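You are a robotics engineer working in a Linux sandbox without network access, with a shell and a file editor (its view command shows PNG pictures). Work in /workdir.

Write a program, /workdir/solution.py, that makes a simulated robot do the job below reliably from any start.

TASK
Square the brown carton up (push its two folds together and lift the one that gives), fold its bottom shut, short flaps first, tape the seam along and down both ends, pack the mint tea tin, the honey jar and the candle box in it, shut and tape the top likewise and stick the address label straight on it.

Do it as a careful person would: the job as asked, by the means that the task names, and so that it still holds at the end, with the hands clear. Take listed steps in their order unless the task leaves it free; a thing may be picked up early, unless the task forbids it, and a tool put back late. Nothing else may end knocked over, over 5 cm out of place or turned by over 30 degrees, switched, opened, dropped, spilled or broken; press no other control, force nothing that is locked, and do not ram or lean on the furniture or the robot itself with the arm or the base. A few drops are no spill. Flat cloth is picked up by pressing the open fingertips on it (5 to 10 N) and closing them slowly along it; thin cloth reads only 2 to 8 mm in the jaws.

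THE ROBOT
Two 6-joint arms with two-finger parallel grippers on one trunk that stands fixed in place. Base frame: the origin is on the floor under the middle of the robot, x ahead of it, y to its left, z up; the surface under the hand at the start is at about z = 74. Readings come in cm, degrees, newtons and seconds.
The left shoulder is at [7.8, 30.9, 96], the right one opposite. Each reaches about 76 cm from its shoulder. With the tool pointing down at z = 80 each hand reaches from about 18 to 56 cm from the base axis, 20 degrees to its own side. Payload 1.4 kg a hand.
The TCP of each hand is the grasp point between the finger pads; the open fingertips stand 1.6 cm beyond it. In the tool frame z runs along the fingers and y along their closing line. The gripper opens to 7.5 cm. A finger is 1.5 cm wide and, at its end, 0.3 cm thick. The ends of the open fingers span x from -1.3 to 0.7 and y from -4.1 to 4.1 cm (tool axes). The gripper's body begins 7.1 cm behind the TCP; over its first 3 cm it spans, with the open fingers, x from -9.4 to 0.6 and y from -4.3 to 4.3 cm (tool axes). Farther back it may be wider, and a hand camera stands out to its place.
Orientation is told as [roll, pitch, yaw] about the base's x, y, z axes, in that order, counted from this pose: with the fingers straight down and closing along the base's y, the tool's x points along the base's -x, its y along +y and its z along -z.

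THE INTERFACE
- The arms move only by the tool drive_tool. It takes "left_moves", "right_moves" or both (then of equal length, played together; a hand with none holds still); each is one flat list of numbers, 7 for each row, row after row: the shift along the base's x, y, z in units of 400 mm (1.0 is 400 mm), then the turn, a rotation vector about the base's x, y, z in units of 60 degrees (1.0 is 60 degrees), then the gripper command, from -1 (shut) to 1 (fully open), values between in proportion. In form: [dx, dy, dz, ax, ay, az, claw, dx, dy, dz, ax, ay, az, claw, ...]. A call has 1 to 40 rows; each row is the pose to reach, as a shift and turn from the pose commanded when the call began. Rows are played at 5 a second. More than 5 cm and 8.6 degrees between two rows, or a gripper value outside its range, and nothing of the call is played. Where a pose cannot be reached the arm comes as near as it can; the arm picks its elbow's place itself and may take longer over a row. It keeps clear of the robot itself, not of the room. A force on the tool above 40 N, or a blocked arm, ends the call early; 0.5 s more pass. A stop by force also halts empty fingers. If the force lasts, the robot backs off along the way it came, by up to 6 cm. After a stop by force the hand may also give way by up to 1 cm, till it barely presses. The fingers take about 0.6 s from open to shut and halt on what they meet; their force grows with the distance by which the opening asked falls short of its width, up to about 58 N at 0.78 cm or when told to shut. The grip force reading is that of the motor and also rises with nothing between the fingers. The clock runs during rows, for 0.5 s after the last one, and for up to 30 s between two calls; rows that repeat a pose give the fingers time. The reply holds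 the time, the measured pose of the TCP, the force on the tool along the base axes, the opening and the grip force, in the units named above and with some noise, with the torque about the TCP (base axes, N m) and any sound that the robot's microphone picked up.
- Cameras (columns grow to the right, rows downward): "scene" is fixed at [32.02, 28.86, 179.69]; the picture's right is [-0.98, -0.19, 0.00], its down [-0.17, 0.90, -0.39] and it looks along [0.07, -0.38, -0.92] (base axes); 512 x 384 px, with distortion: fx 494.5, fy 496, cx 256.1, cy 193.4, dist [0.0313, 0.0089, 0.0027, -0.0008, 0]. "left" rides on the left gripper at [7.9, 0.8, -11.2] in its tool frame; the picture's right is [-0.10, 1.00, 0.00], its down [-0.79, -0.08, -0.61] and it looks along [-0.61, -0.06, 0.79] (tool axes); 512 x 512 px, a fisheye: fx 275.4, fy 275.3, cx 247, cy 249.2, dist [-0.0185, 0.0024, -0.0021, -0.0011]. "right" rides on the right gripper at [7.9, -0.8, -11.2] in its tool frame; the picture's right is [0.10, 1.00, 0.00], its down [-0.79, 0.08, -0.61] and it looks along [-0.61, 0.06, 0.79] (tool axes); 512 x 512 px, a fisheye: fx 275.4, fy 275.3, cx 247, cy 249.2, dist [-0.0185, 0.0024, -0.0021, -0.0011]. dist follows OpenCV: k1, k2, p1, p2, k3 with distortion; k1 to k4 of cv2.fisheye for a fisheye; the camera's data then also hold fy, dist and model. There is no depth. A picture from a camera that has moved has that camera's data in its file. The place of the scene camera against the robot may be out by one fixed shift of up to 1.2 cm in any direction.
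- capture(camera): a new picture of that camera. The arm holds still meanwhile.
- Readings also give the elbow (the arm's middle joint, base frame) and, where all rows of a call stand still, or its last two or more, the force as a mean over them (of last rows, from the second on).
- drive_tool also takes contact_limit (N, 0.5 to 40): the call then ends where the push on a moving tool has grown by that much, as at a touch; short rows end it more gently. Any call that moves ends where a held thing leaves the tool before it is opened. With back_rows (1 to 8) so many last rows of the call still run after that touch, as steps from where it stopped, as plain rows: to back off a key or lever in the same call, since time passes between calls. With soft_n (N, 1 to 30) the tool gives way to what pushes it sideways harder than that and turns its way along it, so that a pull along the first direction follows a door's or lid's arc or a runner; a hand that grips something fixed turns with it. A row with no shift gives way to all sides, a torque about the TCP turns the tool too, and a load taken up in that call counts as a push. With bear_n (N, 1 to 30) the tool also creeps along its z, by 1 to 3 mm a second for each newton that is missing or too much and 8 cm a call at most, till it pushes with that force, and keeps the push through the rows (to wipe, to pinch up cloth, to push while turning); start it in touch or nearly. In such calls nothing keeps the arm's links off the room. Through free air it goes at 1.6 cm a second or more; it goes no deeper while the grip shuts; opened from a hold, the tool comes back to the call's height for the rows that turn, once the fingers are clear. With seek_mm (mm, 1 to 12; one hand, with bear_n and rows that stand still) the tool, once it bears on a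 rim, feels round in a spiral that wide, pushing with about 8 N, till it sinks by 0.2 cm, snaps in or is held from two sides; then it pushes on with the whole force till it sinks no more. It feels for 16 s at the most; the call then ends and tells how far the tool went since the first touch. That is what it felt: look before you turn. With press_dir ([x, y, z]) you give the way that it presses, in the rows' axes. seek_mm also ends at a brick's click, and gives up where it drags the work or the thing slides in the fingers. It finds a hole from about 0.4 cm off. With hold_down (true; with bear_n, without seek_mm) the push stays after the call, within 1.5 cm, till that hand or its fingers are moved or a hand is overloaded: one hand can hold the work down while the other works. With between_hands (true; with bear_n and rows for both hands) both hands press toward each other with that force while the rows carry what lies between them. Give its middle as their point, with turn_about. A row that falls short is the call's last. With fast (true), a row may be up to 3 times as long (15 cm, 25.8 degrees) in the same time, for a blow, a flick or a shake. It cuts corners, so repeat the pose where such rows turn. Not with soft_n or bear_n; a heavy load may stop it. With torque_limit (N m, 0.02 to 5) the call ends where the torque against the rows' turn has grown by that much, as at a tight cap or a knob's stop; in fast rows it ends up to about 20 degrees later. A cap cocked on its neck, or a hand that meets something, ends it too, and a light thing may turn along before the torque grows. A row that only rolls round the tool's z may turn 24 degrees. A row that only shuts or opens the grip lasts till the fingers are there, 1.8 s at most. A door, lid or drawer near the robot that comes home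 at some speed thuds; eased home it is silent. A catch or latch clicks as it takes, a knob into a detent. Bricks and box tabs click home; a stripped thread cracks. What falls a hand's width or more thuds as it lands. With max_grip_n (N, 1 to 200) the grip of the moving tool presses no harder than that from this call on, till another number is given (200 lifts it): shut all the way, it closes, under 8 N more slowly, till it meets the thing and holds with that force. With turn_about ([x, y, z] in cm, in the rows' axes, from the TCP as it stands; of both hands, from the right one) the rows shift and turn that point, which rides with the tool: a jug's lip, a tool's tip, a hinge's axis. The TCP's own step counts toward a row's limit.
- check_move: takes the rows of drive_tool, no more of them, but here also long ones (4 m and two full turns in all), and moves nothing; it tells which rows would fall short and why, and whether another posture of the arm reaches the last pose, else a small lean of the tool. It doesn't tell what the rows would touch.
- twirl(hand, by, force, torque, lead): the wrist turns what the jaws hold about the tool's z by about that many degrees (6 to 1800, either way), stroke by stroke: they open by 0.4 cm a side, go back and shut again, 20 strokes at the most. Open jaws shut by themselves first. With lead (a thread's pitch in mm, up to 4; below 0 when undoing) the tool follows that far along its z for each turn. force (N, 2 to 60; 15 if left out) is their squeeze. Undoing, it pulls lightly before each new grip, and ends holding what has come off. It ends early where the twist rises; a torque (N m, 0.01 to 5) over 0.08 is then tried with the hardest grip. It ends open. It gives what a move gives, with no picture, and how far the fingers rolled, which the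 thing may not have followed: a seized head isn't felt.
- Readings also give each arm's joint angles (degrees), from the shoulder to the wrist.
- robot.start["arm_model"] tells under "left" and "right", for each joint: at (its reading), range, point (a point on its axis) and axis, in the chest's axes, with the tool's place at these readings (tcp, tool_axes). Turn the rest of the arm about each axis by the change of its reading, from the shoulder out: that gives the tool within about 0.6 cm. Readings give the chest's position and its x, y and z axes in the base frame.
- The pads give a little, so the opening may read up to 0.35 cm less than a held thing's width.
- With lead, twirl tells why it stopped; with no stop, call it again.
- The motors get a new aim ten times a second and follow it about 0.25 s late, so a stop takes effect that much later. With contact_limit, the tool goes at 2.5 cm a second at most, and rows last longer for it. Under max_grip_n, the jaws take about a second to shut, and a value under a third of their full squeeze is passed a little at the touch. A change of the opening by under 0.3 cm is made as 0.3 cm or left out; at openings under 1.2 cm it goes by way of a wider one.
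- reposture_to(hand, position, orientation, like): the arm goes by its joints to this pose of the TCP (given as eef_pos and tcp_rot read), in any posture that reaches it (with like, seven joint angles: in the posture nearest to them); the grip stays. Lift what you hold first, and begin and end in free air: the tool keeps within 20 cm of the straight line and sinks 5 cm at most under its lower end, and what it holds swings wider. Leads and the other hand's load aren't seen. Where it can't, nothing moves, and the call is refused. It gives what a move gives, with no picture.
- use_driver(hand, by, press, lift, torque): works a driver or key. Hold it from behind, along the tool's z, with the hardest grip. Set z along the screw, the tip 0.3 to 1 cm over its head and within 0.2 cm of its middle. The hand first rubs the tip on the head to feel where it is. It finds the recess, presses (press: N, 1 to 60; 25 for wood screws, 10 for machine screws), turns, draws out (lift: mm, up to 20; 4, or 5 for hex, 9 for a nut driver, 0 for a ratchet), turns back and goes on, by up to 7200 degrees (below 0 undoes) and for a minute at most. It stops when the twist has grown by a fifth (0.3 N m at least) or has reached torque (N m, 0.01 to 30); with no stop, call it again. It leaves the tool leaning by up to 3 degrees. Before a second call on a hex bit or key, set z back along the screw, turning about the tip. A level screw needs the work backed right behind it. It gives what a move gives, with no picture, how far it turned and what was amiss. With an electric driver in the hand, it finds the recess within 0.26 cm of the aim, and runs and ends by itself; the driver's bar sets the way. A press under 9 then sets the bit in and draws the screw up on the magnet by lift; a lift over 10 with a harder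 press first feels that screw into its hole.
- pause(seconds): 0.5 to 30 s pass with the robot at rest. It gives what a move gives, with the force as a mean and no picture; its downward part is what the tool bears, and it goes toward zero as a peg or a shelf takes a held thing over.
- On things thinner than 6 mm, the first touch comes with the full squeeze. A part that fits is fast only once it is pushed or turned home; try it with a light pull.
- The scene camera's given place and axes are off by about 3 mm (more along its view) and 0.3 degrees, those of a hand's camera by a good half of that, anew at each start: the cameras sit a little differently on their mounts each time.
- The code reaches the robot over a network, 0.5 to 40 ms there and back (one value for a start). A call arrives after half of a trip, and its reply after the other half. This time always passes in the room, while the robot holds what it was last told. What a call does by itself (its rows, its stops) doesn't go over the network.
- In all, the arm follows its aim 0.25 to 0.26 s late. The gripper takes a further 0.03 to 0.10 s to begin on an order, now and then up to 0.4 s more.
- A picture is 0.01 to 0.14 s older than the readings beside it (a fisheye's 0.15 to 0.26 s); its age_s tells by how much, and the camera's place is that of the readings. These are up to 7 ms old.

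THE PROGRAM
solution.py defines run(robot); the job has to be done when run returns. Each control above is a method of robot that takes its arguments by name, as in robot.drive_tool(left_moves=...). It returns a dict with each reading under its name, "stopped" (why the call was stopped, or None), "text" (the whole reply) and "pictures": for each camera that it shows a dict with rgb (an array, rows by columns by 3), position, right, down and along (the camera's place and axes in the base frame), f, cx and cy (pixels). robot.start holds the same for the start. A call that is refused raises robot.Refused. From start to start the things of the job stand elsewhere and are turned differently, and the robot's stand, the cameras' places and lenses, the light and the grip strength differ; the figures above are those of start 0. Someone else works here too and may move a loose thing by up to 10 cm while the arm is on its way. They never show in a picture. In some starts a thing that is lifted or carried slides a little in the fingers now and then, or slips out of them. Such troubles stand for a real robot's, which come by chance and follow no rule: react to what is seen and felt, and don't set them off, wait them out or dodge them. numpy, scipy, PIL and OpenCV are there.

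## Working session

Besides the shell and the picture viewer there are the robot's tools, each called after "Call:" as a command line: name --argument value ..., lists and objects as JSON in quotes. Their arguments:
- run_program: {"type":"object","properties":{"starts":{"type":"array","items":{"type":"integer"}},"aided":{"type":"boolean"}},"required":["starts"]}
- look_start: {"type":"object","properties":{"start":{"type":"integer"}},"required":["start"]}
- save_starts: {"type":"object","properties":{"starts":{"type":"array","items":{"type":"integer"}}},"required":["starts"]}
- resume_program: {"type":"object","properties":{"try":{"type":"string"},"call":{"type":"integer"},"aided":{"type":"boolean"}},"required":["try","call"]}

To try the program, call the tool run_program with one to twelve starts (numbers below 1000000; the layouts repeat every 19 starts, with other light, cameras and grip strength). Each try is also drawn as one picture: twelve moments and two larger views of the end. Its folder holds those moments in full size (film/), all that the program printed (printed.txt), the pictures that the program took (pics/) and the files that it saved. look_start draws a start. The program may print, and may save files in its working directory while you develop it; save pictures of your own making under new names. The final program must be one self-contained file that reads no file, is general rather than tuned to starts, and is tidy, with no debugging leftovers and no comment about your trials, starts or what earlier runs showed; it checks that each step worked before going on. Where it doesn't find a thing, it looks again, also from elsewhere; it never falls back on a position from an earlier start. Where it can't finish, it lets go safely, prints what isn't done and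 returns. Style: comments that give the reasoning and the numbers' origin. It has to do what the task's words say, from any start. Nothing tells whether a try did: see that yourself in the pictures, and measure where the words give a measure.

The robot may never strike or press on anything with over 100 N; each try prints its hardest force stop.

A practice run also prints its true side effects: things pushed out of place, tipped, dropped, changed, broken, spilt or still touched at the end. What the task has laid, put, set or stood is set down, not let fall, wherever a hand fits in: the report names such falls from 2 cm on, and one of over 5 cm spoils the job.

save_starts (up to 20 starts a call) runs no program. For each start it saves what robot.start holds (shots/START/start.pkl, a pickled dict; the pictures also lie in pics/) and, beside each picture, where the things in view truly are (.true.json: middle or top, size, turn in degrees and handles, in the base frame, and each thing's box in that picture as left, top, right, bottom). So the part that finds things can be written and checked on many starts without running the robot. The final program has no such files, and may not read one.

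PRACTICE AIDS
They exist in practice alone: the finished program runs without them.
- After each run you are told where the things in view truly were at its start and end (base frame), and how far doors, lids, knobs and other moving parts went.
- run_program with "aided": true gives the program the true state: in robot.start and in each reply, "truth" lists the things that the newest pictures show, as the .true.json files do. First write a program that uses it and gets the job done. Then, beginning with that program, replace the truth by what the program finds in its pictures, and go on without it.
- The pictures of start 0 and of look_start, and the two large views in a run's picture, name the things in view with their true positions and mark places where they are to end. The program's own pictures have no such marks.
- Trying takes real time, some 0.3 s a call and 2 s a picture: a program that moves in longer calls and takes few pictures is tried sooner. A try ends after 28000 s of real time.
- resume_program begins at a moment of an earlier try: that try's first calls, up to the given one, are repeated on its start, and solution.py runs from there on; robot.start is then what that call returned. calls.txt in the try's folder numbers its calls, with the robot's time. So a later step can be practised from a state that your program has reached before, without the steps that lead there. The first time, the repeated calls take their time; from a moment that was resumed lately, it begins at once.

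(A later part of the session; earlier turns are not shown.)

Call:
run_program --starts '[0,4,5,7,12,18,9,15]' --aided true

```text
start 0: the program ran to its end; ended at 1496 s after 811 calls; force stops 0; side effects: parcel tray was pushed out of place; picture: runs/094_start0/film.png
truly, at the start (base frame, cm): brown carton middle [40.9, -18.6, 74.2], turned -93.0 degrees; mint tea tin middle [34.6, 16.5, 78.0], turned -92.0 degrees; brown carton inside top [36.7, -18.4, 81.8], turned -93.0 degrees; honey jar middle [34.4, 9.1, 77.8], turned -92.0 degrees; candle box middle [34.1, 1.7, 77.1], turned -2.0 degrees; address label middle [53.9, 17.1, 81.5], turned -107.0 degrees; brown carton back bottom flap middle [31.4, -33.1, 75.1], turned to 0.0 degrees (shut 90.0, open 0.0); brown carton front bottom flap middle [32.3, -18.1, 74.2], turned to 0.0 degrees (shut 90.0, open 0.0); brown carton left bottom flap middle [32.9, -14.7, 74.8], turned to 0.0 degrees (shut 90.0, open 0.0); brown carton back wall middle [40.0, -33.6, 75.1], turned to 178.0 degrees (shut 90.0, open 0.0); brown carton left wall middle [41.1, -15.1, 74.8], turned to 2.0 degrees (shut 90.0, open 0.0); brown carton back top flap middle [48.7, -34.1, 75.1], turned to 0.0 degrees (shut 90.0, open 0.0); brown carton front top flap middle [49.5, -19.1, 74.2], turned to 0.0 degrees (shut 90.0, open 0.0); brown carton left top flap middle [49.3, -15.6, 74.8], turned to 0.0 degrees (shut 90.0, open 0.0); red tape gun middle [44.3, -52.2, 76.9], turned -7.0 degrees; gift tray middle [34.4, 9.1, 74.7], turned -92.0 degrees
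truly, at the end (base frame, cm): brown carton middle [37.4, 1.3, 79.0], turned -85.0 degrees; candle box middle [30.7, 0.4, 78.9], turned 3.0 degrees; address label middle [25.2, 2.2, 81.9], turned 179.0 degrees; red tape gun middle [44.2, -52.1, 76.9], turned -6.0 degrees; gift tray middle [29.9, 22.9, 74.7], turned -82.0 degrees; brown carton left top flap middle [29.2, 8.1, 85.1], turned to 63.5 degrees (shut 90.0, open 0.0); brown carton left wall middle [28.8, 11.5, 79.0], turned to 87.6 degrees (shut 90.0, open 0.0); brown carton right wall middle [30.8, -10.8, 79.0], turned to 87.6 degrees (shut 90.0, open 0.0); brown carton right top flap middle [30.3, -7.0, 83.3], turned to 91.6 degrees (shut 90.0, open 0.0)
truly, parts that move: brown carton back bottom flap turns from 90 (shut) to 0 (open) degrees: 0 at the start, -28.4 to 90.6 on the way, 90 at the end; brown carton front bottom flap turns from 90 (shut) to 0 (open) degrees: 0 at the start, -29.6 to 90.4 on the way, 90 at the end; brown carton left bottom flap turns from 90 (shut) to 0 (open) degrees: 0 at the start, 0 to 154 on the way, 89.7 at the end; brown carton back wall turns from 90 (shut) to 0 (open) degrees: 178 at the start, 45 to 178 on the way, 92.4 at the end; brown carton left wall turns from 90 (shut) to 0 (open) degrees: 2 at the start, 2 to 135 on the way, 87.6 at the end; brown carton back top flap turns from 90 (shut) to 0 (open) degrees: 0 at the start, -60.2 to 18.2 on the way, 2.7 at the end; brown carton front top flap turns from 90 (shut) to 0 (open) degrees: 0 at the start, -115.9 to 4 on the way, -57.1 at the end; brown carton left top flap turns from 90 (shut) to 0 (open) degrees: 0 at the start, -60.7 to 106.5 on the way, 63.5 at the end
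wall 2101 cpu 98

start 4: the program ran to its end; ended at 896 s after 469 calls; force stops 0; side effects: none; picture: runs/094_start4/film.png
truly, at the start (base frame, cm): brown carton middle [39.3, -21.0, 74.2], turned -99.0 degrees; mint tea tin middle [34.9, 15.4, 78.0], turned -81.0 degrees; brown carton inside top [35.1, -20.4, 81.8], turned -99.0 degrees; honey jar middle [36.0, 8.1, 77.8], turned -81.0 degrees; candle box middle [37.1, 0.8, 77.1], turned 9.0 degrees; address label middle [54.2, 9.6, 81.5], turned -85.0 degrees; brown carton left bottom flap middle [31.7, -16.2, 74.8], turned to 0.0 degrees (shut 90.0, open 0.0); brown carton front bottom flap middle [30.7, -19.6, 74.2], turned to 0.0 degrees (shut 90.0, open 0.0); brown carton left wall middle [39.8, -17.6, 74.8], turned to 2.0 degrees (shut 90.0, open 0.0); brown carton back bottom flap middle [28.4, -34.4, 75.1], turned to 0.0 degrees (shut 90.0, open 0.0); brown carton back wall middle [36.9, -35.8, 75.1], turned to 178.0 degrees (shut 90.0, open 0.0); brown carton left top flap middle [48.0, -18.9, 74.8], turned to 0.0 degrees (shut 90.0, open 0.0); brown carton front top flap middle [47.8, -22.4, 74.2], turned to 0.0 degrees (shut 90.0, open 0.0); brown carton back top flap middle [45.4, -37.2, 75.1], turned to 0.0 degrees (shut 90.0, open 0.0); gift tray middle [36.0, 8.1, 74.7], turned -81.0 degrees
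truly, at the end (base frame, cm): brown carton middle [17.3, -20.5, 82.5], turned -92.0 degrees; mint tea tin middle [34.9, 15.4, 78.0], turned -81.0 degrees; honey jar middle [36.0, 8.2, 77.8], turned -81.0 degrees; candle box middle [37.1, 3.0, 77.1], turned -16.0 degrees; address label middle [54.2, 9.6, 81.5], turned -85.0 degrees; red tape gun middle [42.2, -66.6, 76.9], turned 31.0 degrees; yellow t-shirt middle [61.7, -83.7, 76.3], its own corners (two of the hem, then the upper outer ends) [[63.7, -92.5, 74.2], [69.6, -85.5, 75.5], [70.5, -78.1, 75.1], [51.6, -87.2, 74.1]], the middle of its top edge [65.0, -73.0, 75.4], 24% lying open; brown carton right top flap middle [26.6, -32.7, 78.7], turned to 0.8 degrees (shut 90.0, open 0.0); brown carton right wall middle [24.2, -31.4, 86.5], turned to 90.1 degrees (shut 90.0, open 0.0)
truly, parts that move: brown carton left bottom flap turns from 90 (shut) to 0 (open) degrees: 0 at the start, 0 to 153 on the way, 92.6 at the end; brown carton front bottom flap turns from 90 (shut) to 0 (open) degrees: 0 at the start, -30.1 to 19 on the way, 1.9 at the end; brown carton left wall turns from 90 (shut) to 0 (open) degrees: 2 at the start, 2 to 135 on the way, 90.1 at the end; brown carton back bottom flap turns from 90 (shut) to 0 (open) degrees: 0 at the start, -28.5 to 90.8 on the way, 53.2 at the end; brown carton back wall turns from 90 (shut) to 0 (open) degrees: 178 at the start, 45 to 178 on the way, 89.9 at the end; brown carton left top flap turns from 90 (shut) to 0 (open) degrees: 0 at the start, -109.8 to 4.1 on the way, -69 at the end; brown carton front top flap turns from 90 (shut) to 0 (open) degrees: 0 at the start, -3.4 to 8.8 on the way, -1.4 at the end; brown carton back top flap turns from 90 (shut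) to 0 (open) degrees: 0 at the start, -4 to 11.8 on the way, 1 at the end
EXC
wall 1252 cpu 76

start 5: the program ran to its end; ended at 694 s after 364 calls; force stops 1, the hardest at 45 N; side effects: parcel gun is still touched; picture: runs/094_start5/film.png
truly, at the start (base frame, cm): brown carton middle [43.8, -11.3, 74.2], turned -76.0 degrees; mint tea tin middle [36.4, 19.0, 78.0], turned 79.0 degrees; brown carton inside top [39.8, -12.3, 81.8], turned -76.0 degrees; honey jar middle [37.8, 26.3, 77.8], turned 79.0 degrees; candle box middle [39.2, 33.6, 77.1], turned 169.0 degrees; address label middle [54.4, 15.8, 81.5], turned -74.0 degrees; brown carton left bottom flap middle [35.0, -9.9, 74.8], turned to 0.0 degrees (shut 90.0, open 0.0); brown carton front bottom flap middle [35.5, -13.4, 74.2], turned to 0.0 degrees (shut 90.0, open 0.0); brown carton left wall middle [43.0, -7.9, 74.8], turned to 2.0 degrees (shut 90.0, open 0.0); brown carton left top flap middle [51.0, -6.0, 74.8], turned to 0.0 degrees (shut 90.0, open 0.0); brown carton back bottom flap middle [39.0, -27.9, 75.1], turned to 0.0 degrees (shut 90.0, open 0.0); brown carton front top flap middle [52.2, -9.3, 74.2], turned to 0.0 degrees (shut 90.0, open 0.0); brown carton back wall middle [47.4, -25.9, 75.1], turned to 178.0 degrees (shut 90.0, open 0.0); gift tray middle [37.8, 26.3, 74.7], turned 79.0 degrees; brown carton back top flap middle [55.8, -23.8, 75.1], turned to 0.0 degrees (shut 90.0, open 0.0); label feeder middle [56.9, 16.5, 77.7], turned -74.0 degrees
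truly, at the end (base frame, cm): brown carton middle [52.1, -4.7, 89.5], turned -18.0 degrees; mint tea tin middle [36.4, 19.0, 78.0], turned 79.0 degrees; honey jar middle [37.8, 26.3, 77.8], turned 79.0 degrees; candle box middle [39.2, 33.6, 77.1], turned 169.0 degrees; address label middle [54.4, 15.8, 81.5], turned -74.0 degrees; red tape gun middle [43.6, -59.7, 82.7], turned 26.0 degrees; brown carton front top flap middle [49.5, -13.0, 89.5], turned to 0.5 degrees (shut 90.0, open 0.0); brown carton left wall middle [41.7, -1.4, 81.8], turned to 88.3 degrees (shut 90.0, open 0.0); brown carton left top flap middle [39.1, -9.3, 81.8], turned to -0.4 degrees (shut 90.0, open 0.0); brown carton front bottom flap middle [53.6, -0.2, 85.7], turned to 90.3 degrees (shut 90.0, open 0.0); yellow t-shirt middle [61.7, -73.7, 76.3], its own corners (two of the hem, then the upper outer ends) [[63.7, -82.5, 74.2], [69.6, -75.5, 75.5], [70.5, -68.1, 75.1], [51.6, -77.2, 74.1]], the middle of its top edge [65.0, -63.0, 75.4], 24% lying open; brown carton back wall middle [52.5, -4.9, 74.2], turned to 91.7 degrees (shut 90.0, open 0.0); brown carton back top flap middle [49.9, -13.1, 74.3], turned to 1.3 degrees (shut 90.0, open 0.0); brown carton right top flap middle [60.4, -16.0, 81.9], turned to 0.7 degrees (shut 90.0, open 0.0); brown carton right wall middle [63.0, -8.2, 81.9], turned to 88.3 degrees (shut 90.0, open 0.0); label feeder middle [56.9, 16.5, 77.7], turned -74.0 degrees
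truly, parts that move: brown carton left bottom flap turns from 90 (shut) to 0 (open) degrees: 0 at the start, 0 to 147.2 on the way, 90.2 at the end; brown carton front bottom flap turns from 90 (shut) to 0 (open) degrees: 0 at the start, -30.1 to 90.3 on the way, 90.3 at the end; brown carton left wall turns from 90 (shut) to 0 (open) degrees: 2 at the start, 2 to 135 on the way, 88.3 at the end; brown carton left top flap turns from 90 (shut) to 0 (open) degrees: 0 at the start, -0.8 to 0.1 on the way, -0.4 at the end; brown carton back bottom flap turns from 90 (shut) to 0 (open) degrees: 0 at the start, -28.1 to 90.4 on the way, 90.3 at the end; brown carton front top flap turns from 90 (shut) to 0 (open) degrees: 0 at the start, -1.7 to 3.7 on the way, 0.5 at the end; brown carton back wall turns from 90 (shut) to 0 (open) degrees: 178 at the start, 45 to 178 on the way, 91.7 at the end; brown carton back top flap turns from 90 (shut) to 0 (open) degrees: 0 at the start, -0.8 to 5.6 on the way, 1.3 at the end
EXC
wall 931 cpu 53

start 7: the program ran to its end; ended at 259 s after 132 calls; force stops 0; side effects: none; picture: runs/094_start7/film.png
truly, at the start (base frame, cm): brown carton middle [29.7, -19.0, 74.2], turned -93.0 degrees; mint tea tin middle [31.7, 10.4, 78.0], turned 114.0 degrees; brown carton inside top [25.5, -18.7, 81.8], turned -93.0 degrees; honey jar middle [28.8, 17.1, 77.8], turned 114.0 degrees; candle box middle [25.8, 23.9, 77.1], turned -156.0 degrees; address label middle [44.7, 3.8, 81.5], turned -92.0 degrees; gift tray middle [28.8, 17.1, 74.7], turned 114.0 degrees; brown carton left wall middle [29.9, -15.5, 74.8], turned to 2.0 degrees (shut 90.0, open 0.0); brown carton left bottom flap middle [21.7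, -15.0, 74.8], turned to 0.0 degrees (shut 90.0, open 0.0); brown carton left top flap middle [38.2, -15.9, 74.8], turned to 0.0 degrees (shut 90.0, open 0.0); label feeder middle [47.2, 3.7, 77.7], turned -92.0 degrees; brown carton front bottom flap middle [21.1, -18.5, 74.2], turned to 0.0 degrees (shut 90.0, open 0.0); brown carton front top flap middle [38.4, -19.5, 74.2], turned to 0.0 degrees (shut 90.0, open 0.0); brown carton back wall middle [28.9, -33.9, 75.1], turned to 178.0 degrees (shut 90.0, open 0.0); brown carton back bottom flap middle [20.3, -33.4, 75.1], turned to 0.0 degrees (shut 90.0, open 0.0); brown carton back top flap middle [37.5, -34.4, 75.1], turned to 0.0 degrees (shut 90.0, open 0.0)
truly, at the end (base frame, cm): brown carton middle [35.3, -25.1, 74.2], turned -85.0 degrees; mint tea tin middle [31.7, 10.4, 78.0], turned 114.0 degrees; brown carton inside top [31.1, -25.5, 81.8], turned -85.0 degrees; honey jar middle [28.8, 17.1, 77.8], turned 114.0 degrees; candle box middle [25.8, 23.9, 77.1], turned -156.0 degrees; address label middle [44.7, 3.8, 81.5], turned -92.0 degrees; brown carton back bottom flap middle [27.7, -37.5, 83.9], turned to 0.0 degrees (shut 90.0, open 0.0); brown carton back wall middle [36.3, -36.7, 83.9], turned to 141.3 degrees (shut 90.0, open 0.0); brown carton right bottom flap middle [28.6, -42.7, 78.9], turned to -0.0 degrees (shut 90.0, open 0.0); brown carton right wall middle [36.8, -42.0, 78.9], turned to 38.7 degrees (shut 90.0, open 0.0); brown carton back top flap middle [44.9, -35.9, 83.9], turned to 0.0 degrees (shut 90.0, open 0.0); brown carton right top flap middle [45.0, -41.2, 78.9], turned to -0.0 degrees (shut 90.0, open 0.0); brown carton left bottom flap middle [26.6, -20.6, 79.2],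 turned to 0.0 degrees (shut 90.0, open 0.0); brown carton front bottom flap middle [26.7, -25.9, 74.2], turned to 0.2 degrees (shut 90.0, open 0.0); brown carton left wall middle [34.8, -19.8, 79.2], turned to 38.7 degrees (shut 90.0, open 0.0); red tape gun middle [40.2, -66.1, 76.9], turned 17.0 degrees
truly, parts that move: brown carton left wall turns from 90 (shut) to 0 (open) degrees: 2 at the start, 2 to 106.6 on the way, 38.7 at the end; brown carton left bottom flap turns from 90 (shut) to 0 (open) degrees: 0 at the start, 0 to 0 on the way, 0 at the end; brown carton left top flap turns from 90 (shut) to 0 (open) degrees: 0 at the start, 0 to 2.9 on the way, 1.4 at the end; brown carton front bottom flap turns from 90 (shut) to 0 (open) degrees: 0 at the start, 0 to 0.2 on the way, 0.2 at the end; brown carton front top flap turns from 90 (shut) to 0 (open) degrees: 0 at the start, 0 to 0 on the way, 0 at the end; brown carton back wall turns from 90 (shut) to 0 (open) degrees: 178 at the start, 73.4 to 178 on the way, 141.3 at the end; brown carton back bottom flap turns from 90 (shut) to 0 (open) degrees: 0 at the start, 0 to 0 on the way, 0 at the end; brown carton back top flap turns from 90 (shut) to 0 (open) degrees: 0 at the start, 0 to 0 on the way, 0 at the end
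EXC
wall 317 cpu 32

start 12: the program ran to its end; ended at 1590 s after 851 calls; force stops 0; side effects: none; picture: runs/094_start12/film.png
truly, at the start (base frame, cm): brown carton middle [35.8, -4.8, 74.2], turned -92.0 degrees; mint tea tin middle [32.3, 28.3, 78.0], turned -75.0 degrees; brown carton inside top [31.6, -4.6, 81.8], turned -92.0 degrees; honey jar middle [34.3, 21.2, 77.8], turned -75.0 degrees; candle box middle [36.2, 14.1, 77.1], turned 15.0 degrees; address label middle [49.5, 25.7, 81.5], turned -84.0 degrees; gift tray middle [34.3, 21.2, 74.7], turned -75.0 degrees; brown carton front bottom flap middle [27.1, -4.4, 74.2], turned to 0.0 degrees (shut 90.0, open 0.0); brown carton left bottom flap middle [27.7, -1.0, 74.8], turned to 0.0 degrees (shut 90.0, open 0.0); brown carton back bottom flap middle [26.6, -19.4, 75.1], turned to 0.0 degrees (shut 90.0, open 0.0); brown carton left wall middle [35.9, -1.3, 74.8], turned to 2.0 degrees (shut 90.0, open 0.0); label feeder middle [52.1, 26.0, 77.7], turned -84.0 degrees; brown carton back wall middle [35.2, -19.8, 75.1], turned to 178.0 degrees (shut 90.0, open 0.0); brown carton left top flap middle [44.1, -1.6, 74.8], turned to 0.0 degrees (shut 90.0, open 0.0); brown carton front top flap middle [44.4, -5.1, 74.2], turned to 0.0 degrees (shut 90.0, open 0.0); brown carton back top flap middle [43.8, -20.1, 75.1], turned to 0.0 degrees (shut 90.0, open 0.0)
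truly, at the end (base frame, cm): brown carton middle [45.8, -18.9, 79.0], turned -84.0 degrees; address label middle [49.5, 25.7, 81.5], turned -84.0 degrees; gift tray middle [34.3, 21.2, 74.7], turned -75.0 degrees; label feeder middle [52.1, 26.0, 77.7], turned -84.0 degrees; brown carton right top flap middle [38.9, -27.5, 83.0], turned to 97.0 degrees (shut 90.0, open 0.0); red tape gun middle [37.8, -43.2, 76.9], turned 23.0 degrees; brown carton right wall middle [39.4, -31.2, 79.0], turned to 87.4 degrees (shut 90.0, open 0.0); brown carton back top flap middle [34.4, -20.8, 83.8], turned to 90.3 degrees (shut 90.0, open 0.0); brown carton back wall middle [30.6, -21.3, 79.0], turned to 92.6 degrees (shut 90.0, open 0.0); brown carton front top flap middle [42.0, -19.4, 83.8], turned to 90.3 degrees (shut 90.0, open 0.0); brown carton left wall middle [37.0, -9.0, 79.0], turned to 87.4 degrees (shut 90.0, open 0.0); brown carton left top flap middle [37.6, -12.8, 83.4], turned to 90.0 degrees (shut 90.0, open 0.0)
truly, parts that move: brown carton front bottom flap turns from 90 (shut) to 0 (open) degrees: 0 at the start, -29.6 to 90.4 on the way, 90 at the end; brown carton left bottom flap turns from 90 (shut) to 0 (open) degrees: 0 at the start, 0 to 157.1 on the way, 89.7 at the end; brown carton back bottom flap turns from 90 (shut) to 0 (open) degrees: 0 at the start, -29.3 to 90.5 on the way, 90 at the end; brown carton left wall turns from 90 (shut) to 0 (open) degrees: 2 at the start, 2 to 135 on the way, 87.4 at the end; brown carton back wall turns from 90 (shut) to 0 (open) degrees: 178 at the start, 45 to 178 on the way, 92.6 at the end; brown carton left top flap turns from 90 (shut) to 0 (open) degrees: 0 at the start, -58.6 to 93.1 on the way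, 90 at the end; brown carton front top flap turns from 90 (shut) to 0 (open) degrees: 0 at the start, -62.1 to 90.3 on the way, 90.3 at the end; brown carton back top flap turns from 90 (shut) to 0 (open) degrees: 0 at the start, -59.1 to 90.3 on the way, 90.3 at the end
EXC
wall 2121 cpu 121

start 18: the program ran to its end; ended at 760 s after 364 calls; force stops 0; side effects: none; picture: runs/094_start18/film.png
truly, at the start (base frame, cm): brown carton middle [40.7, -8.1, 74.2], turned -85.0 degrees; mint tea tin middle [31.5, 24.4, 78.0], turned -90.0 degrees; brown carton inside top [36.5, -8.5, 81.8], turned -85.0 degrees; honey jar middle [31.5, 17.0, 77.8], turned -90.0 degrees; candle box middle [31.5, 9.6, 77.1], turned 0.0 degrees; address label middle [49.4, 17.0, 81.5], turned -90.0 degrees; brown carton front bottom flap middle [32.1, -8.8, 74.2], turned to 0.0 degrees (shut 90.0, open 0.0); brown carton left bottom flap middle [32.2, -5.3, 74.8], turned to 0.0 degrees (shut 90.0, open 0.0); brown carton left wall middle [40.4, -4.6, 74.8], turned to 2.0 degrees (shut 90.0, open 0.0); brown carton back bottom flap middle [33.3, -23.8, 75.1], turned to 0.0 degrees (shut 90.0, open 0.0); brown carton back wall middle [41.9, -23.1, 75.1], turned to 178.0 degrees (shut 90.0, open 0.0); brown carton left top flap middle [48.7, -4.0, 74.8], turned to 0.0 degrees (shut 90.0, open 0.0); brown carton front top flap middle [49.3, -7.4, 74.2], turned to 0.0 degrees (shut 90.0, open 0.0); brown carton back top flap middle [50.5, -22.4, 75.1], turned to 0.0 degrees (shut 90.0, open 0.0); gift tray middle [31.5, 17.0, 74.7], turned -90.0 degrees; leaflet middle [69.0, -15.0, 87.3], turned -90.0 degrees
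truly, at the end (base frame, cm): brown carton middle [29.0, -29.1, 86.4], turned -61.0 degrees; brown carton inside top [35.7, -25.3, 90.6], turned -61.0 degrees; candle box middle [31.5, 9.6, 77.1], turned 0.0 degrees; address label middle [49.4, 17.0, 81.5], turned -90.0 degrees; brown carton back bottom flap middle [40.1, -23.7, 93.5], turned to 53.4 degrees (shut 90.0, open 0.0); brown carton front bottom flap middle [31.6, -27.6, 93.7], turned to 50.3 degrees (shut 90.0, open 0.0); brown carton left bottom flap middle [32.2, -19.2, 90.5], turned to 95.1 degrees (shut 90.0, open 0.0); brown carton right bottom flap middle [39.6, -32.0, 90.6], turned to 93.8 degrees (shut 90.0, open 0.0); brown carton left wall middle [30.5, -15.8, 86.4], turned to 87.4 degrees (shut 90.0, open 0.0); brown carton back wall middle [42.7, -22.2, 86.4], turned to 92.6 degrees (shut 90.0, open 0.0); brown carton right wall middle [41.3, -35.4, 86.4], turned to 87.4 degrees (shut 90.0, open 0.0); brown carton left top flap middle [30.4, -15.8, 78.2], turned to -1.2 degrees (shut 90.0, open 0.0); brown carton back top flap middle [42.7, -22.2, 77.8], turned to 1.0 degrees (shut 90.0, open 0.0); brown carton front top flap middle [29.1, -29.0, 77.8], turned to 1.5 degrees (shut 90.0, open 0.0); gift tray middle [31.5, 17.0, 74.7], turned -90.0 degrees; label feeder middle [52.0, 17.0, 77.7], turned -90.0 degrees
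truly, parts that move: brown carton front bottom flap turns from 90 (shut) to 0 (open) degrees: 0 at the start, -29.9 to 90.5 on the way, 50.3 at the end; brown carton left bottom flap turns from 90 (shut) to 0 (open) degrees: 0 at the start, 0 to 157.4 on the way, 95.1 at the end; brown carton left wall turns from 90 (shut) to 0 (open) degrees: 2 at the start, 2 to 135 on the way, 87.4 at the end; brown carton back bottom flap turns from 90 (shut) to 0 (open) degrees: 0 at the start, -27.8 to 90.6 on the way, 53.4 at the end; brown carton back wall turns from 90 (shut) to 0 (open) degrees: 178 at the start, 45 to 178 on the way, 92.6 at the end; brown carton left top flap turns from 90 (shut) to 0 (open) degrees: 0 at the start, -1.4 to 0 on the way, -1.2 at the end; brown carton front top flap turns from 90 (shut) to 0 (open) degrees: 0 at the start, -1.3 to 2.8 on the way, 1.5 at the end; brown carton back top flap turns from 90 (shut) to 0 (open) degrees: 0 at the start, -5 to 5.6 on the way, 1 at the end
EXC
wall 964 cpu 60

start 9: the program ran to its end; ended at 799 s after 387 calls; force stops 0; side effects: parcel gun is still touched; picture: runs/094_start9/film.png
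truly, at the start (base frame, cm): brown carton middle [34.6, -24.7, 74.2], turned -117.0 degrees; mint tea tin middle [27.6, 5.9, 78.0], turned 96.0 degrees; brown carton inside top [30.9, -22.8, 81.8], turned -117.0 degrees; honey jar middle [26.8, 13.2, 77.8], turned 96.0 degrees; candle box middle [26.0, 20.6, 77.1], turned -174.0 degrees; address label middle [44.8, 10.1, 81.5], turned -92.0 degrees; brown carton left wall middle [36.2, -21.6, 74.8], turned to 2.0 degrees (shut 90.0, open 0.0); brown carton left bottom flap middle [28.9, -17.8, 74.8], turned to 0.0 degrees (shut 90.0, open 0.0); brown carton front bottom flap middle [26.9, -20.7, 74.2], turned to 0.0 degrees (shut 90.0, open 0.0); brown carton left top flap middle [43.5, -25.3, 74.8], turned to 0.0 degrees (shut 90.0, open 0.0); brown carton front top flap middle [42.3, -28.6, 74.2], turned to 0.0 degrees (shut 90.0, open 0.0); brown carton back wall middle [27.8, -38.0, 75.1], turned to 178.0 degrees (shut 90.0, open 0.0); brown carton back bottom flap middle [20.1, -34.1, 75.1], turned to 0.0 degrees (shut 90.0, open 0.0); brown carton back top flap middle [35.4, -42.0, 75.1], turned to 0.0 degrees (shut 90.0, open 0.0); leaflet middle [62.2, -22.2, 87.3], turned -92.0 degrees; gift tray middle [26.8, 13.2, 74.7], turned 96.0 degrees
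truly, at the end (base frame, cm): brown carton middle [35.3, -21.4, 86.4], turned -71.0 degrees; mint tea tin middle [27.6, 5.9, 78.0], turned 96.0 degrees; brown carton inside top [42.5, -18.9, 90.6], turned -71.0 degrees; honey jar middle [26.8, 13.2, 77.8], turned 96.0 degrees; candle box middle [26.0, 20.6, 77.1], turned -174.0 degrees; address label middle [44.8, 10.1, 81.5], turned -92.0 degrees; brown carton left bottom flap middle [40.1, -12.3, 90.5], turned to 95.1 degrees (shut 90.0, open 0.0); red tape gun middle [45.2, -27.6, 105.6], turned 99.0 degrees; brown carton left wall middle [39.0, -8.6, 86.4], turned to 87.6 degrees (shut 90.0, open 0.0); brown carton front bottom flap middle [38.9, -20.2, 91.2], turned to 90.5 degrees (shut 90.0, open 0.0); brown carton back bottom flap middle [46.4, -18.2, 91.2], turned to 90.4 degrees (shut 90.0, open 0.0); brown carton back wall middle [50.0, -17.0, 86.4], turned to 92.4 degrees (shut 90.0, open 0.0); brown carton left top flap middle [39.0, -8.6, 78.2], turned to -1.2 degrees (shut 90.0, open 0.0); brown carton front top flap middle [35.2, -21.5, 77.8], turned to -1.0 degrees (shut 90.0, open 0.0); brown carton right top flap middle [46.3, -29.7, 78.2], turned to 1.3 degrees (shut 90.0, open 0.0); leaflet middle [63.1, -22.1, 87.3], turned -91.0 degrees
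truly, parts that move: brown carton left wall turns from 90 (shut) to 0 (open) degrees: 2 at the start, 2 to 135 on the way, 87.6 at the end; brown carton left bottom flap turns from 90 (shut) to 0 (open) degrees: 0 at the start, 0 to 157.1 on the way, 95.1 at the end; brown carton front bottom flap turns from 90 (shut) to 0 (open) degrees: 0 at the start, -29.6 to 90.5 on the way, 90.5 at the end; brown carton left top flap turns from 90 (shut) to 0 (open) degrees: 0 at the start, -2.4 to 2 on the way, -1.2 at the end; brown carton front top flap turns from 90 (shut) to 0 (open) degrees: 0 at the start, -6.5 to 1.8 on the way, -1 at the end; brown carton back wall turns from 90 (shut) to 0 (open) degrees: 178 at the start, 45 to 178 on the way, 92.4 at the end; brown carton back bottom flap turns from 90 (shut) to 0 (open) degrees: 0 at the start, -27.7 to 90.4 on the way, 90.4 at the end; brown carton back top flap turns from 90 (shut) to 0 (open) degrees: 0 at the start, -0.3 to 9.6 on the way, 2 at the end
EXC
wall 1101 cpu 56

start 15: the program ran to its end; ended at 1400 s after 717 calls; force stops 0; side effects: parcel is still touched; parcel back top is still touched; parcel front top is still touched; picture: runs/094_start15/film.png
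truly, at the start (base frame, cm): brown carton middle [41.7, -20.1, 74.2], turned -90.0 degrees; mint tea tin middle [37.3, 1.5, 78.0], turned 86.0 degrees; brown carton inside top [37.5, -20.1, 81.8], turned -90.0 degrees; honey jar middle [37.8, 8.8, 77.8], turned 86.0 degrees; candle box middle [38.2, 16.2, 77.1], turned 176.0 degrees; address label middle [55.2, 7.8, 81.5], turned -115.0 degrees; brown carton back bottom flap middle [33.1, -35.2, 75.1], turned to 0.0 degrees (shut 90.0, open 0.0); brown carton front bottom flap middle [33.1, -20.2, 74.2], turned to 0.0 degrees (shut 90.0, open 0.0); brown carton back wall middle [41.8, -35.1, 75.1], turned to 178.0 degrees (shut 90.0, open 0.0); brown carton left bottom flap middle [33.4, -16.7, 74.8], turned to 0.0 degrees (shut 90.0, open 0.0); brown carton right bottom flap middle [33.5, -38.7, 74.4], turned to -0.0 degrees (shut 90.0, open 0.0); brown carton left wall middle [41.7, -16.6, 74.8], turned to 2.0 degrees (shut 90.0, open 0.0); brown carton right wall middle [41.8, -38.7, 74.4], turned to 2.0 degrees (shut 90.0, open 0.0); brown carton back top flap middle [50.4, -35.1, 75.1], turned to 0.0 degrees (shut 90.0, open 0.0); brown carton front top flap middle [50.3, -20.1, 74.2], turned to 0.0 degrees (shut 90.0, open 0.0); brown carton left top flap middle [49.9, -16.6, 74.8], turned to 0.0 degrees (shut 90.0, open 0.0)
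truly, at the end (base frame, cm): brown carton middle [40.3, -5.8, 79.0], turned -3.0 degrees; mint tea tin middle [32.1, -13.2, 78.1], turned -177.0 degrees; brown carton inside top [40.0, -13.5, 74.8], turned -3.0 degrees; honey jar middle [32.9, -18.0, 77.9], turned -60.0 degrees; candle box middle [40.8, -11.8, 76.9], turned 82.0 degrees; address label middle [55.2, 7.8, 81.5], turned -115.0 degrees; brown carton back top flap middle [40.3, -20.5, 87.6], turned to 10.9 degrees (shut 90.0, open 0.0); brown carton front top flap middle [40.3, -5.8, 87.6], turned to 0.4 degrees (shut 90.0, open 0.0); brown carton back wall middle [40.3, -21.2, 79.0], turned to 92.5 degrees (shut 90.0, open 0.0); brown carton right top flap middle [47.7, -14.0, 83.4], turned to 91.1 degrees (shut 90.0, open 0.0); brown carton front bottom flap middle [40.2, -9.6, 74.2], turned to 89.9 degrees (shut 90.0, open 0.0); brown carton back bottom flap middle [40.5, -17.4, 74.2], turned to 89.9 degrees (shut 90.0, open 0.0); brown carton left top flap middle [32.6, -13.0, 85.1], turned to 63.7 degrees (shut 90.0, open 0.0); brown carton right wall middle [51.5, -14.0, 79.0], turned to 87.5 degrees (shut 90.0, open 0.0); brown carton right bottom flap middle [47.7, -14.0, 74.6], turned to 89.7 degrees (shut 90.0, open 0.0); brown carton left bottom flap middle [33.0, -13.0, 74.6], turned to 89.7 degrees (shut 90.0, open 0.0)
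truly, parts that move: brown carton back bottom flap turns from 90 (shut) to 0 (open) degrees: 0 at the start, -27.1 to 90.5 on the way, 89.9 at the end; brown carton front bottom flap turns from 90 (shut) to 0 (open) degrees: 0 at the start, -31.7 to 90.4 on the way, 89.9 at the end; brown carton back wall turns from 90 (shut) to 0 (open) degrees: 178 at the start, 45 to 178 on the way, 92.5 at the end; brown carton left bottom flap turns from 90 (shut) to 0 (open) degrees: 0 at the start, 0 to 156.5 on the way, 89.7 at the end; brown carton right bottom flap turns from 90 (shut) to 0 (open) degrees: -0 at the start, -0.3 to 155.7 on the way, 89.7 at the end; brown carton left wall turns from 90 (shut) to 0 (open) degrees: 2 at the start, 2 to 135 on the way, 87.5 at the end; brown carton right wall turns from 90 (shut) to 0 (open) degrees: 2 at the start, 2 to 135 on the way, 87.5 at the end; brown carton back top flap turns from 90 (shut) to 0 (open) degrees: 0 at the start, -62.9 to 10.9 on the way, 10.9 at the end
EXC
wall 1909 cpu 103
```

```bash
cd /workdir && cat > sm.sh <<'E'
#!/bin/bash
# sm.sh RUN [STARTS]: marks and retries
r=$(printf %03d $1); shift
for d in $(ls -d runs/${r}_start* | sort -V); do s=${d##*start}; if [ $# -gt 0 ] && [[ ! " $* " =~ " $s " ]]; then continue; fi
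echo "== $s: $(grep -a "^MARK" $d/out.txt | awk '{printf "%s:%s ", $2, $4}')"
awk '/^\[[0-9]+\]/{n=$1} /^MARK/{m=$2} /RETRY|Error|^NOT DONE/{print "   ", m, n, substr($0, 1, 250)}' $d/out.txt | sed 's/  !! RETRY//; s/hand out of reach, approached as far as the arm can//' | head -${H:-8}
done
E
chmod +x sm.sh; ./sm.sh 94
```

```text
== 0: survey:79 aside:97 open:119 square:164 bottom:341 tape:392 over:409 spread:549 tin:570 jar:593 candles:618 top:718 tape2:762 back:781 label:811 
    square [318]  the near and far flaps do not stay as they are bent ['st_bottom', 'fold_bottom', 'bend_until']
    jar [591]  there is no room for the left arm ['<lambda>', 'pack', 'pick_up', 'approach', 'travel', 'find_path']
== 4: survey:79 aside:97 open:119 square:164 bottom:362 
    square [318]  the near and far flaps do not stay as they are bent ['st_bottom', 'fold_bottom', 'bend_until']
    square [334]  a finger met the edge of the carton's flap ['st_bottom', 'square_up', 'stand_up', 'take_flaps']
    bottom [387]  right : row 34 (row 34: the arm would meet the other arm; short by 0.7 cm and 2.0 degrees) ['shut_bottom', 'tape_seam', 'roll', 'move', 'follow', 'play', 'drive', 'drive']
    bottom [427]  the left arm cannot reach [ 43. -17.  92.] ['shut_bottom', 'tape_seam', 'best_pose']
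    bottom [460]  the right arm cannot reach [ 19. -40.  98.] ['shut_bottom', 'tape_seam', 'travel']
    bottom [469]  the right arm cannot reach [ 38. -71.  84.] ['withdraw', 'set_down', 'shift', 'move', 'follow']
== 5: survey:79 aside:98 open:120 square:164 bottom:265 
    square [225]  the left hand is held up ['st_bottom', 'fold_bottom', 'bend_until', 'bend_pair', 'push_flaps', 'follow']
    bottom [294]  right : row 36 (row 36: the arm would meet the other arm; short by 1.0 cm and 2.0 degrees) ['shut_bottom', 'tape_seam', 'roll', 'move', 'follow', 'play', 'drive', 'drive']
    bottom [299]  right : row 38 (row 38: joint 4 at its end (1 is at the shoulder); short by 3.0 cm and 6.0 degrees) ['withdraw', 'set_down', 'travel', 'play', 'drive', 'drive']
    bottom [333]  right : row 12 (row 12: joint 4 at its end (1 is at the shoulder); short by 0.4 cm and 2.0 degrees) ['shut_bottom', 'tape_seam', 'travel', 'play', 'drive', 'drive']
    bottom [362]  the carton is not to be seen ['shut_bottom', 'tape_seam', 'look']
== 7: survey:79 aside:96 open:118 
    open [120]  neither hand can stand the carton up ['square_up', 'stand_up', 'approach', 'hover', 'best_hand']
    open [124]  neither hand can stand the carton up ['square_up', 'stand_up', 'approach', 'hover', 'best_hand']
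    open [128]  neither hand can stand the carton up ['square_up', 'stand_up', 'approach', 'hover', 'best_hand']
    open [132]  neither hand can stand the carton up ['square_up', 'stand_up', 'approach', 'hover', 'best_hand']
== 9: survey:79 aside:98 open:120 square:166 bottom:266 
    bottom [289]  the left arm cannot reach [ 45. -10.  92.] ['shut_bottom', 'tape_seam', 'best_pose']
    bottom [325]  the left arm cannot reach [ 45. -10.  92.] ['shut_bottom', 'tape_seam', 'best_pose']
    bottom [356]  the left arm cannot reach [ 45. -10.  92.] ['shut_bottom', 'tape_seam', 'best_pose']
    bottom [387]  the left arm cannot reach [ 45. -10.  92.] ['shut_bottom', 'tape_seam', 'best_pose']
== 12: survey:79 aside:97 open:119 square:165 bottom:239 tape:288 over:320 spread:518 tin:541 jar:582 candles:605 top:708 tape2:750 back:770 
    tape [301]  the carton does not tip over ['tip_over']
    over [434]  there is no room for the right arm ['turn_over', 'spread_flaps', 'bend_until', 'bend_pair', 'push_flaps', 'travel', 'find_path']
    tin [549]  stopped in row 4 (left hand): the held thing left the tool; the commanded pose is now the measured one ['<lambda>', 'pack', 'pick_up', 'shift', 'move', 'follow', 'play', 'drive', 'drive']
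    back [786]  the label does not stay where it is ['st_label', 'stick_label', 'approach']
    back [807]  the label does not stay where it is ['st_label', 'stick_label', 'approach']
    back [828]  the label does not stay where it is ['st_label', 'stick_label', 'approach']
    back [849]  the label does not stay where it is ['st_label', 'stick_label', 'approach']
== 15: survey:79 aside:97 open:119 square:164 bottom:237 tape:284 over:315 spread:505 tin:556 jar:578 candles:600 
    tape [297]  the carton does not tip over ['tip_over']
    over [415]  the near and far flaps do not stay as they are bent ['turn_over', 'spread_flaps', 'bend_until']
    spread [514]  the fingers missed the mint tea tin ['<lambda>', 'pack', 'pick_up']
    spread [528]  the fingers missed the mint tea tin ['<lambda>', 'pack', 'pick_up']
    candles [677]  the left hand is held up ['st_top', 'fold_top', 'push_flaps', 'follow']
    candles [691]  the left hand is held up ['st_top', 'fold_top', 'push_flaps', 'follow']
    candles [705]  the left hand is held up ['st_top', 'fold_top', 'push_flaps', 'follow']
    candles [717]  the left hand is held up ['st_top', 'fold_top', 'push_flaps', 'follow']
== 18: survey:79 aside:95 open:117 square:163 bottom:240 tape:292 
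    square [161]  there is no room for the left arm ['st_bottom', 'fold_bottom', 'bend_until', 'bend_pair', 'push_flaps', 'travel', 'find_path']
    tape [307]  the carton does not tip over ['tip_over']
    tape [324]  the carton does not tip over ['tip_over']
    tape [343]  the carton does not tip over ['tip_over']
    tape [362]  the carton does not tip over ['tip_over']
```

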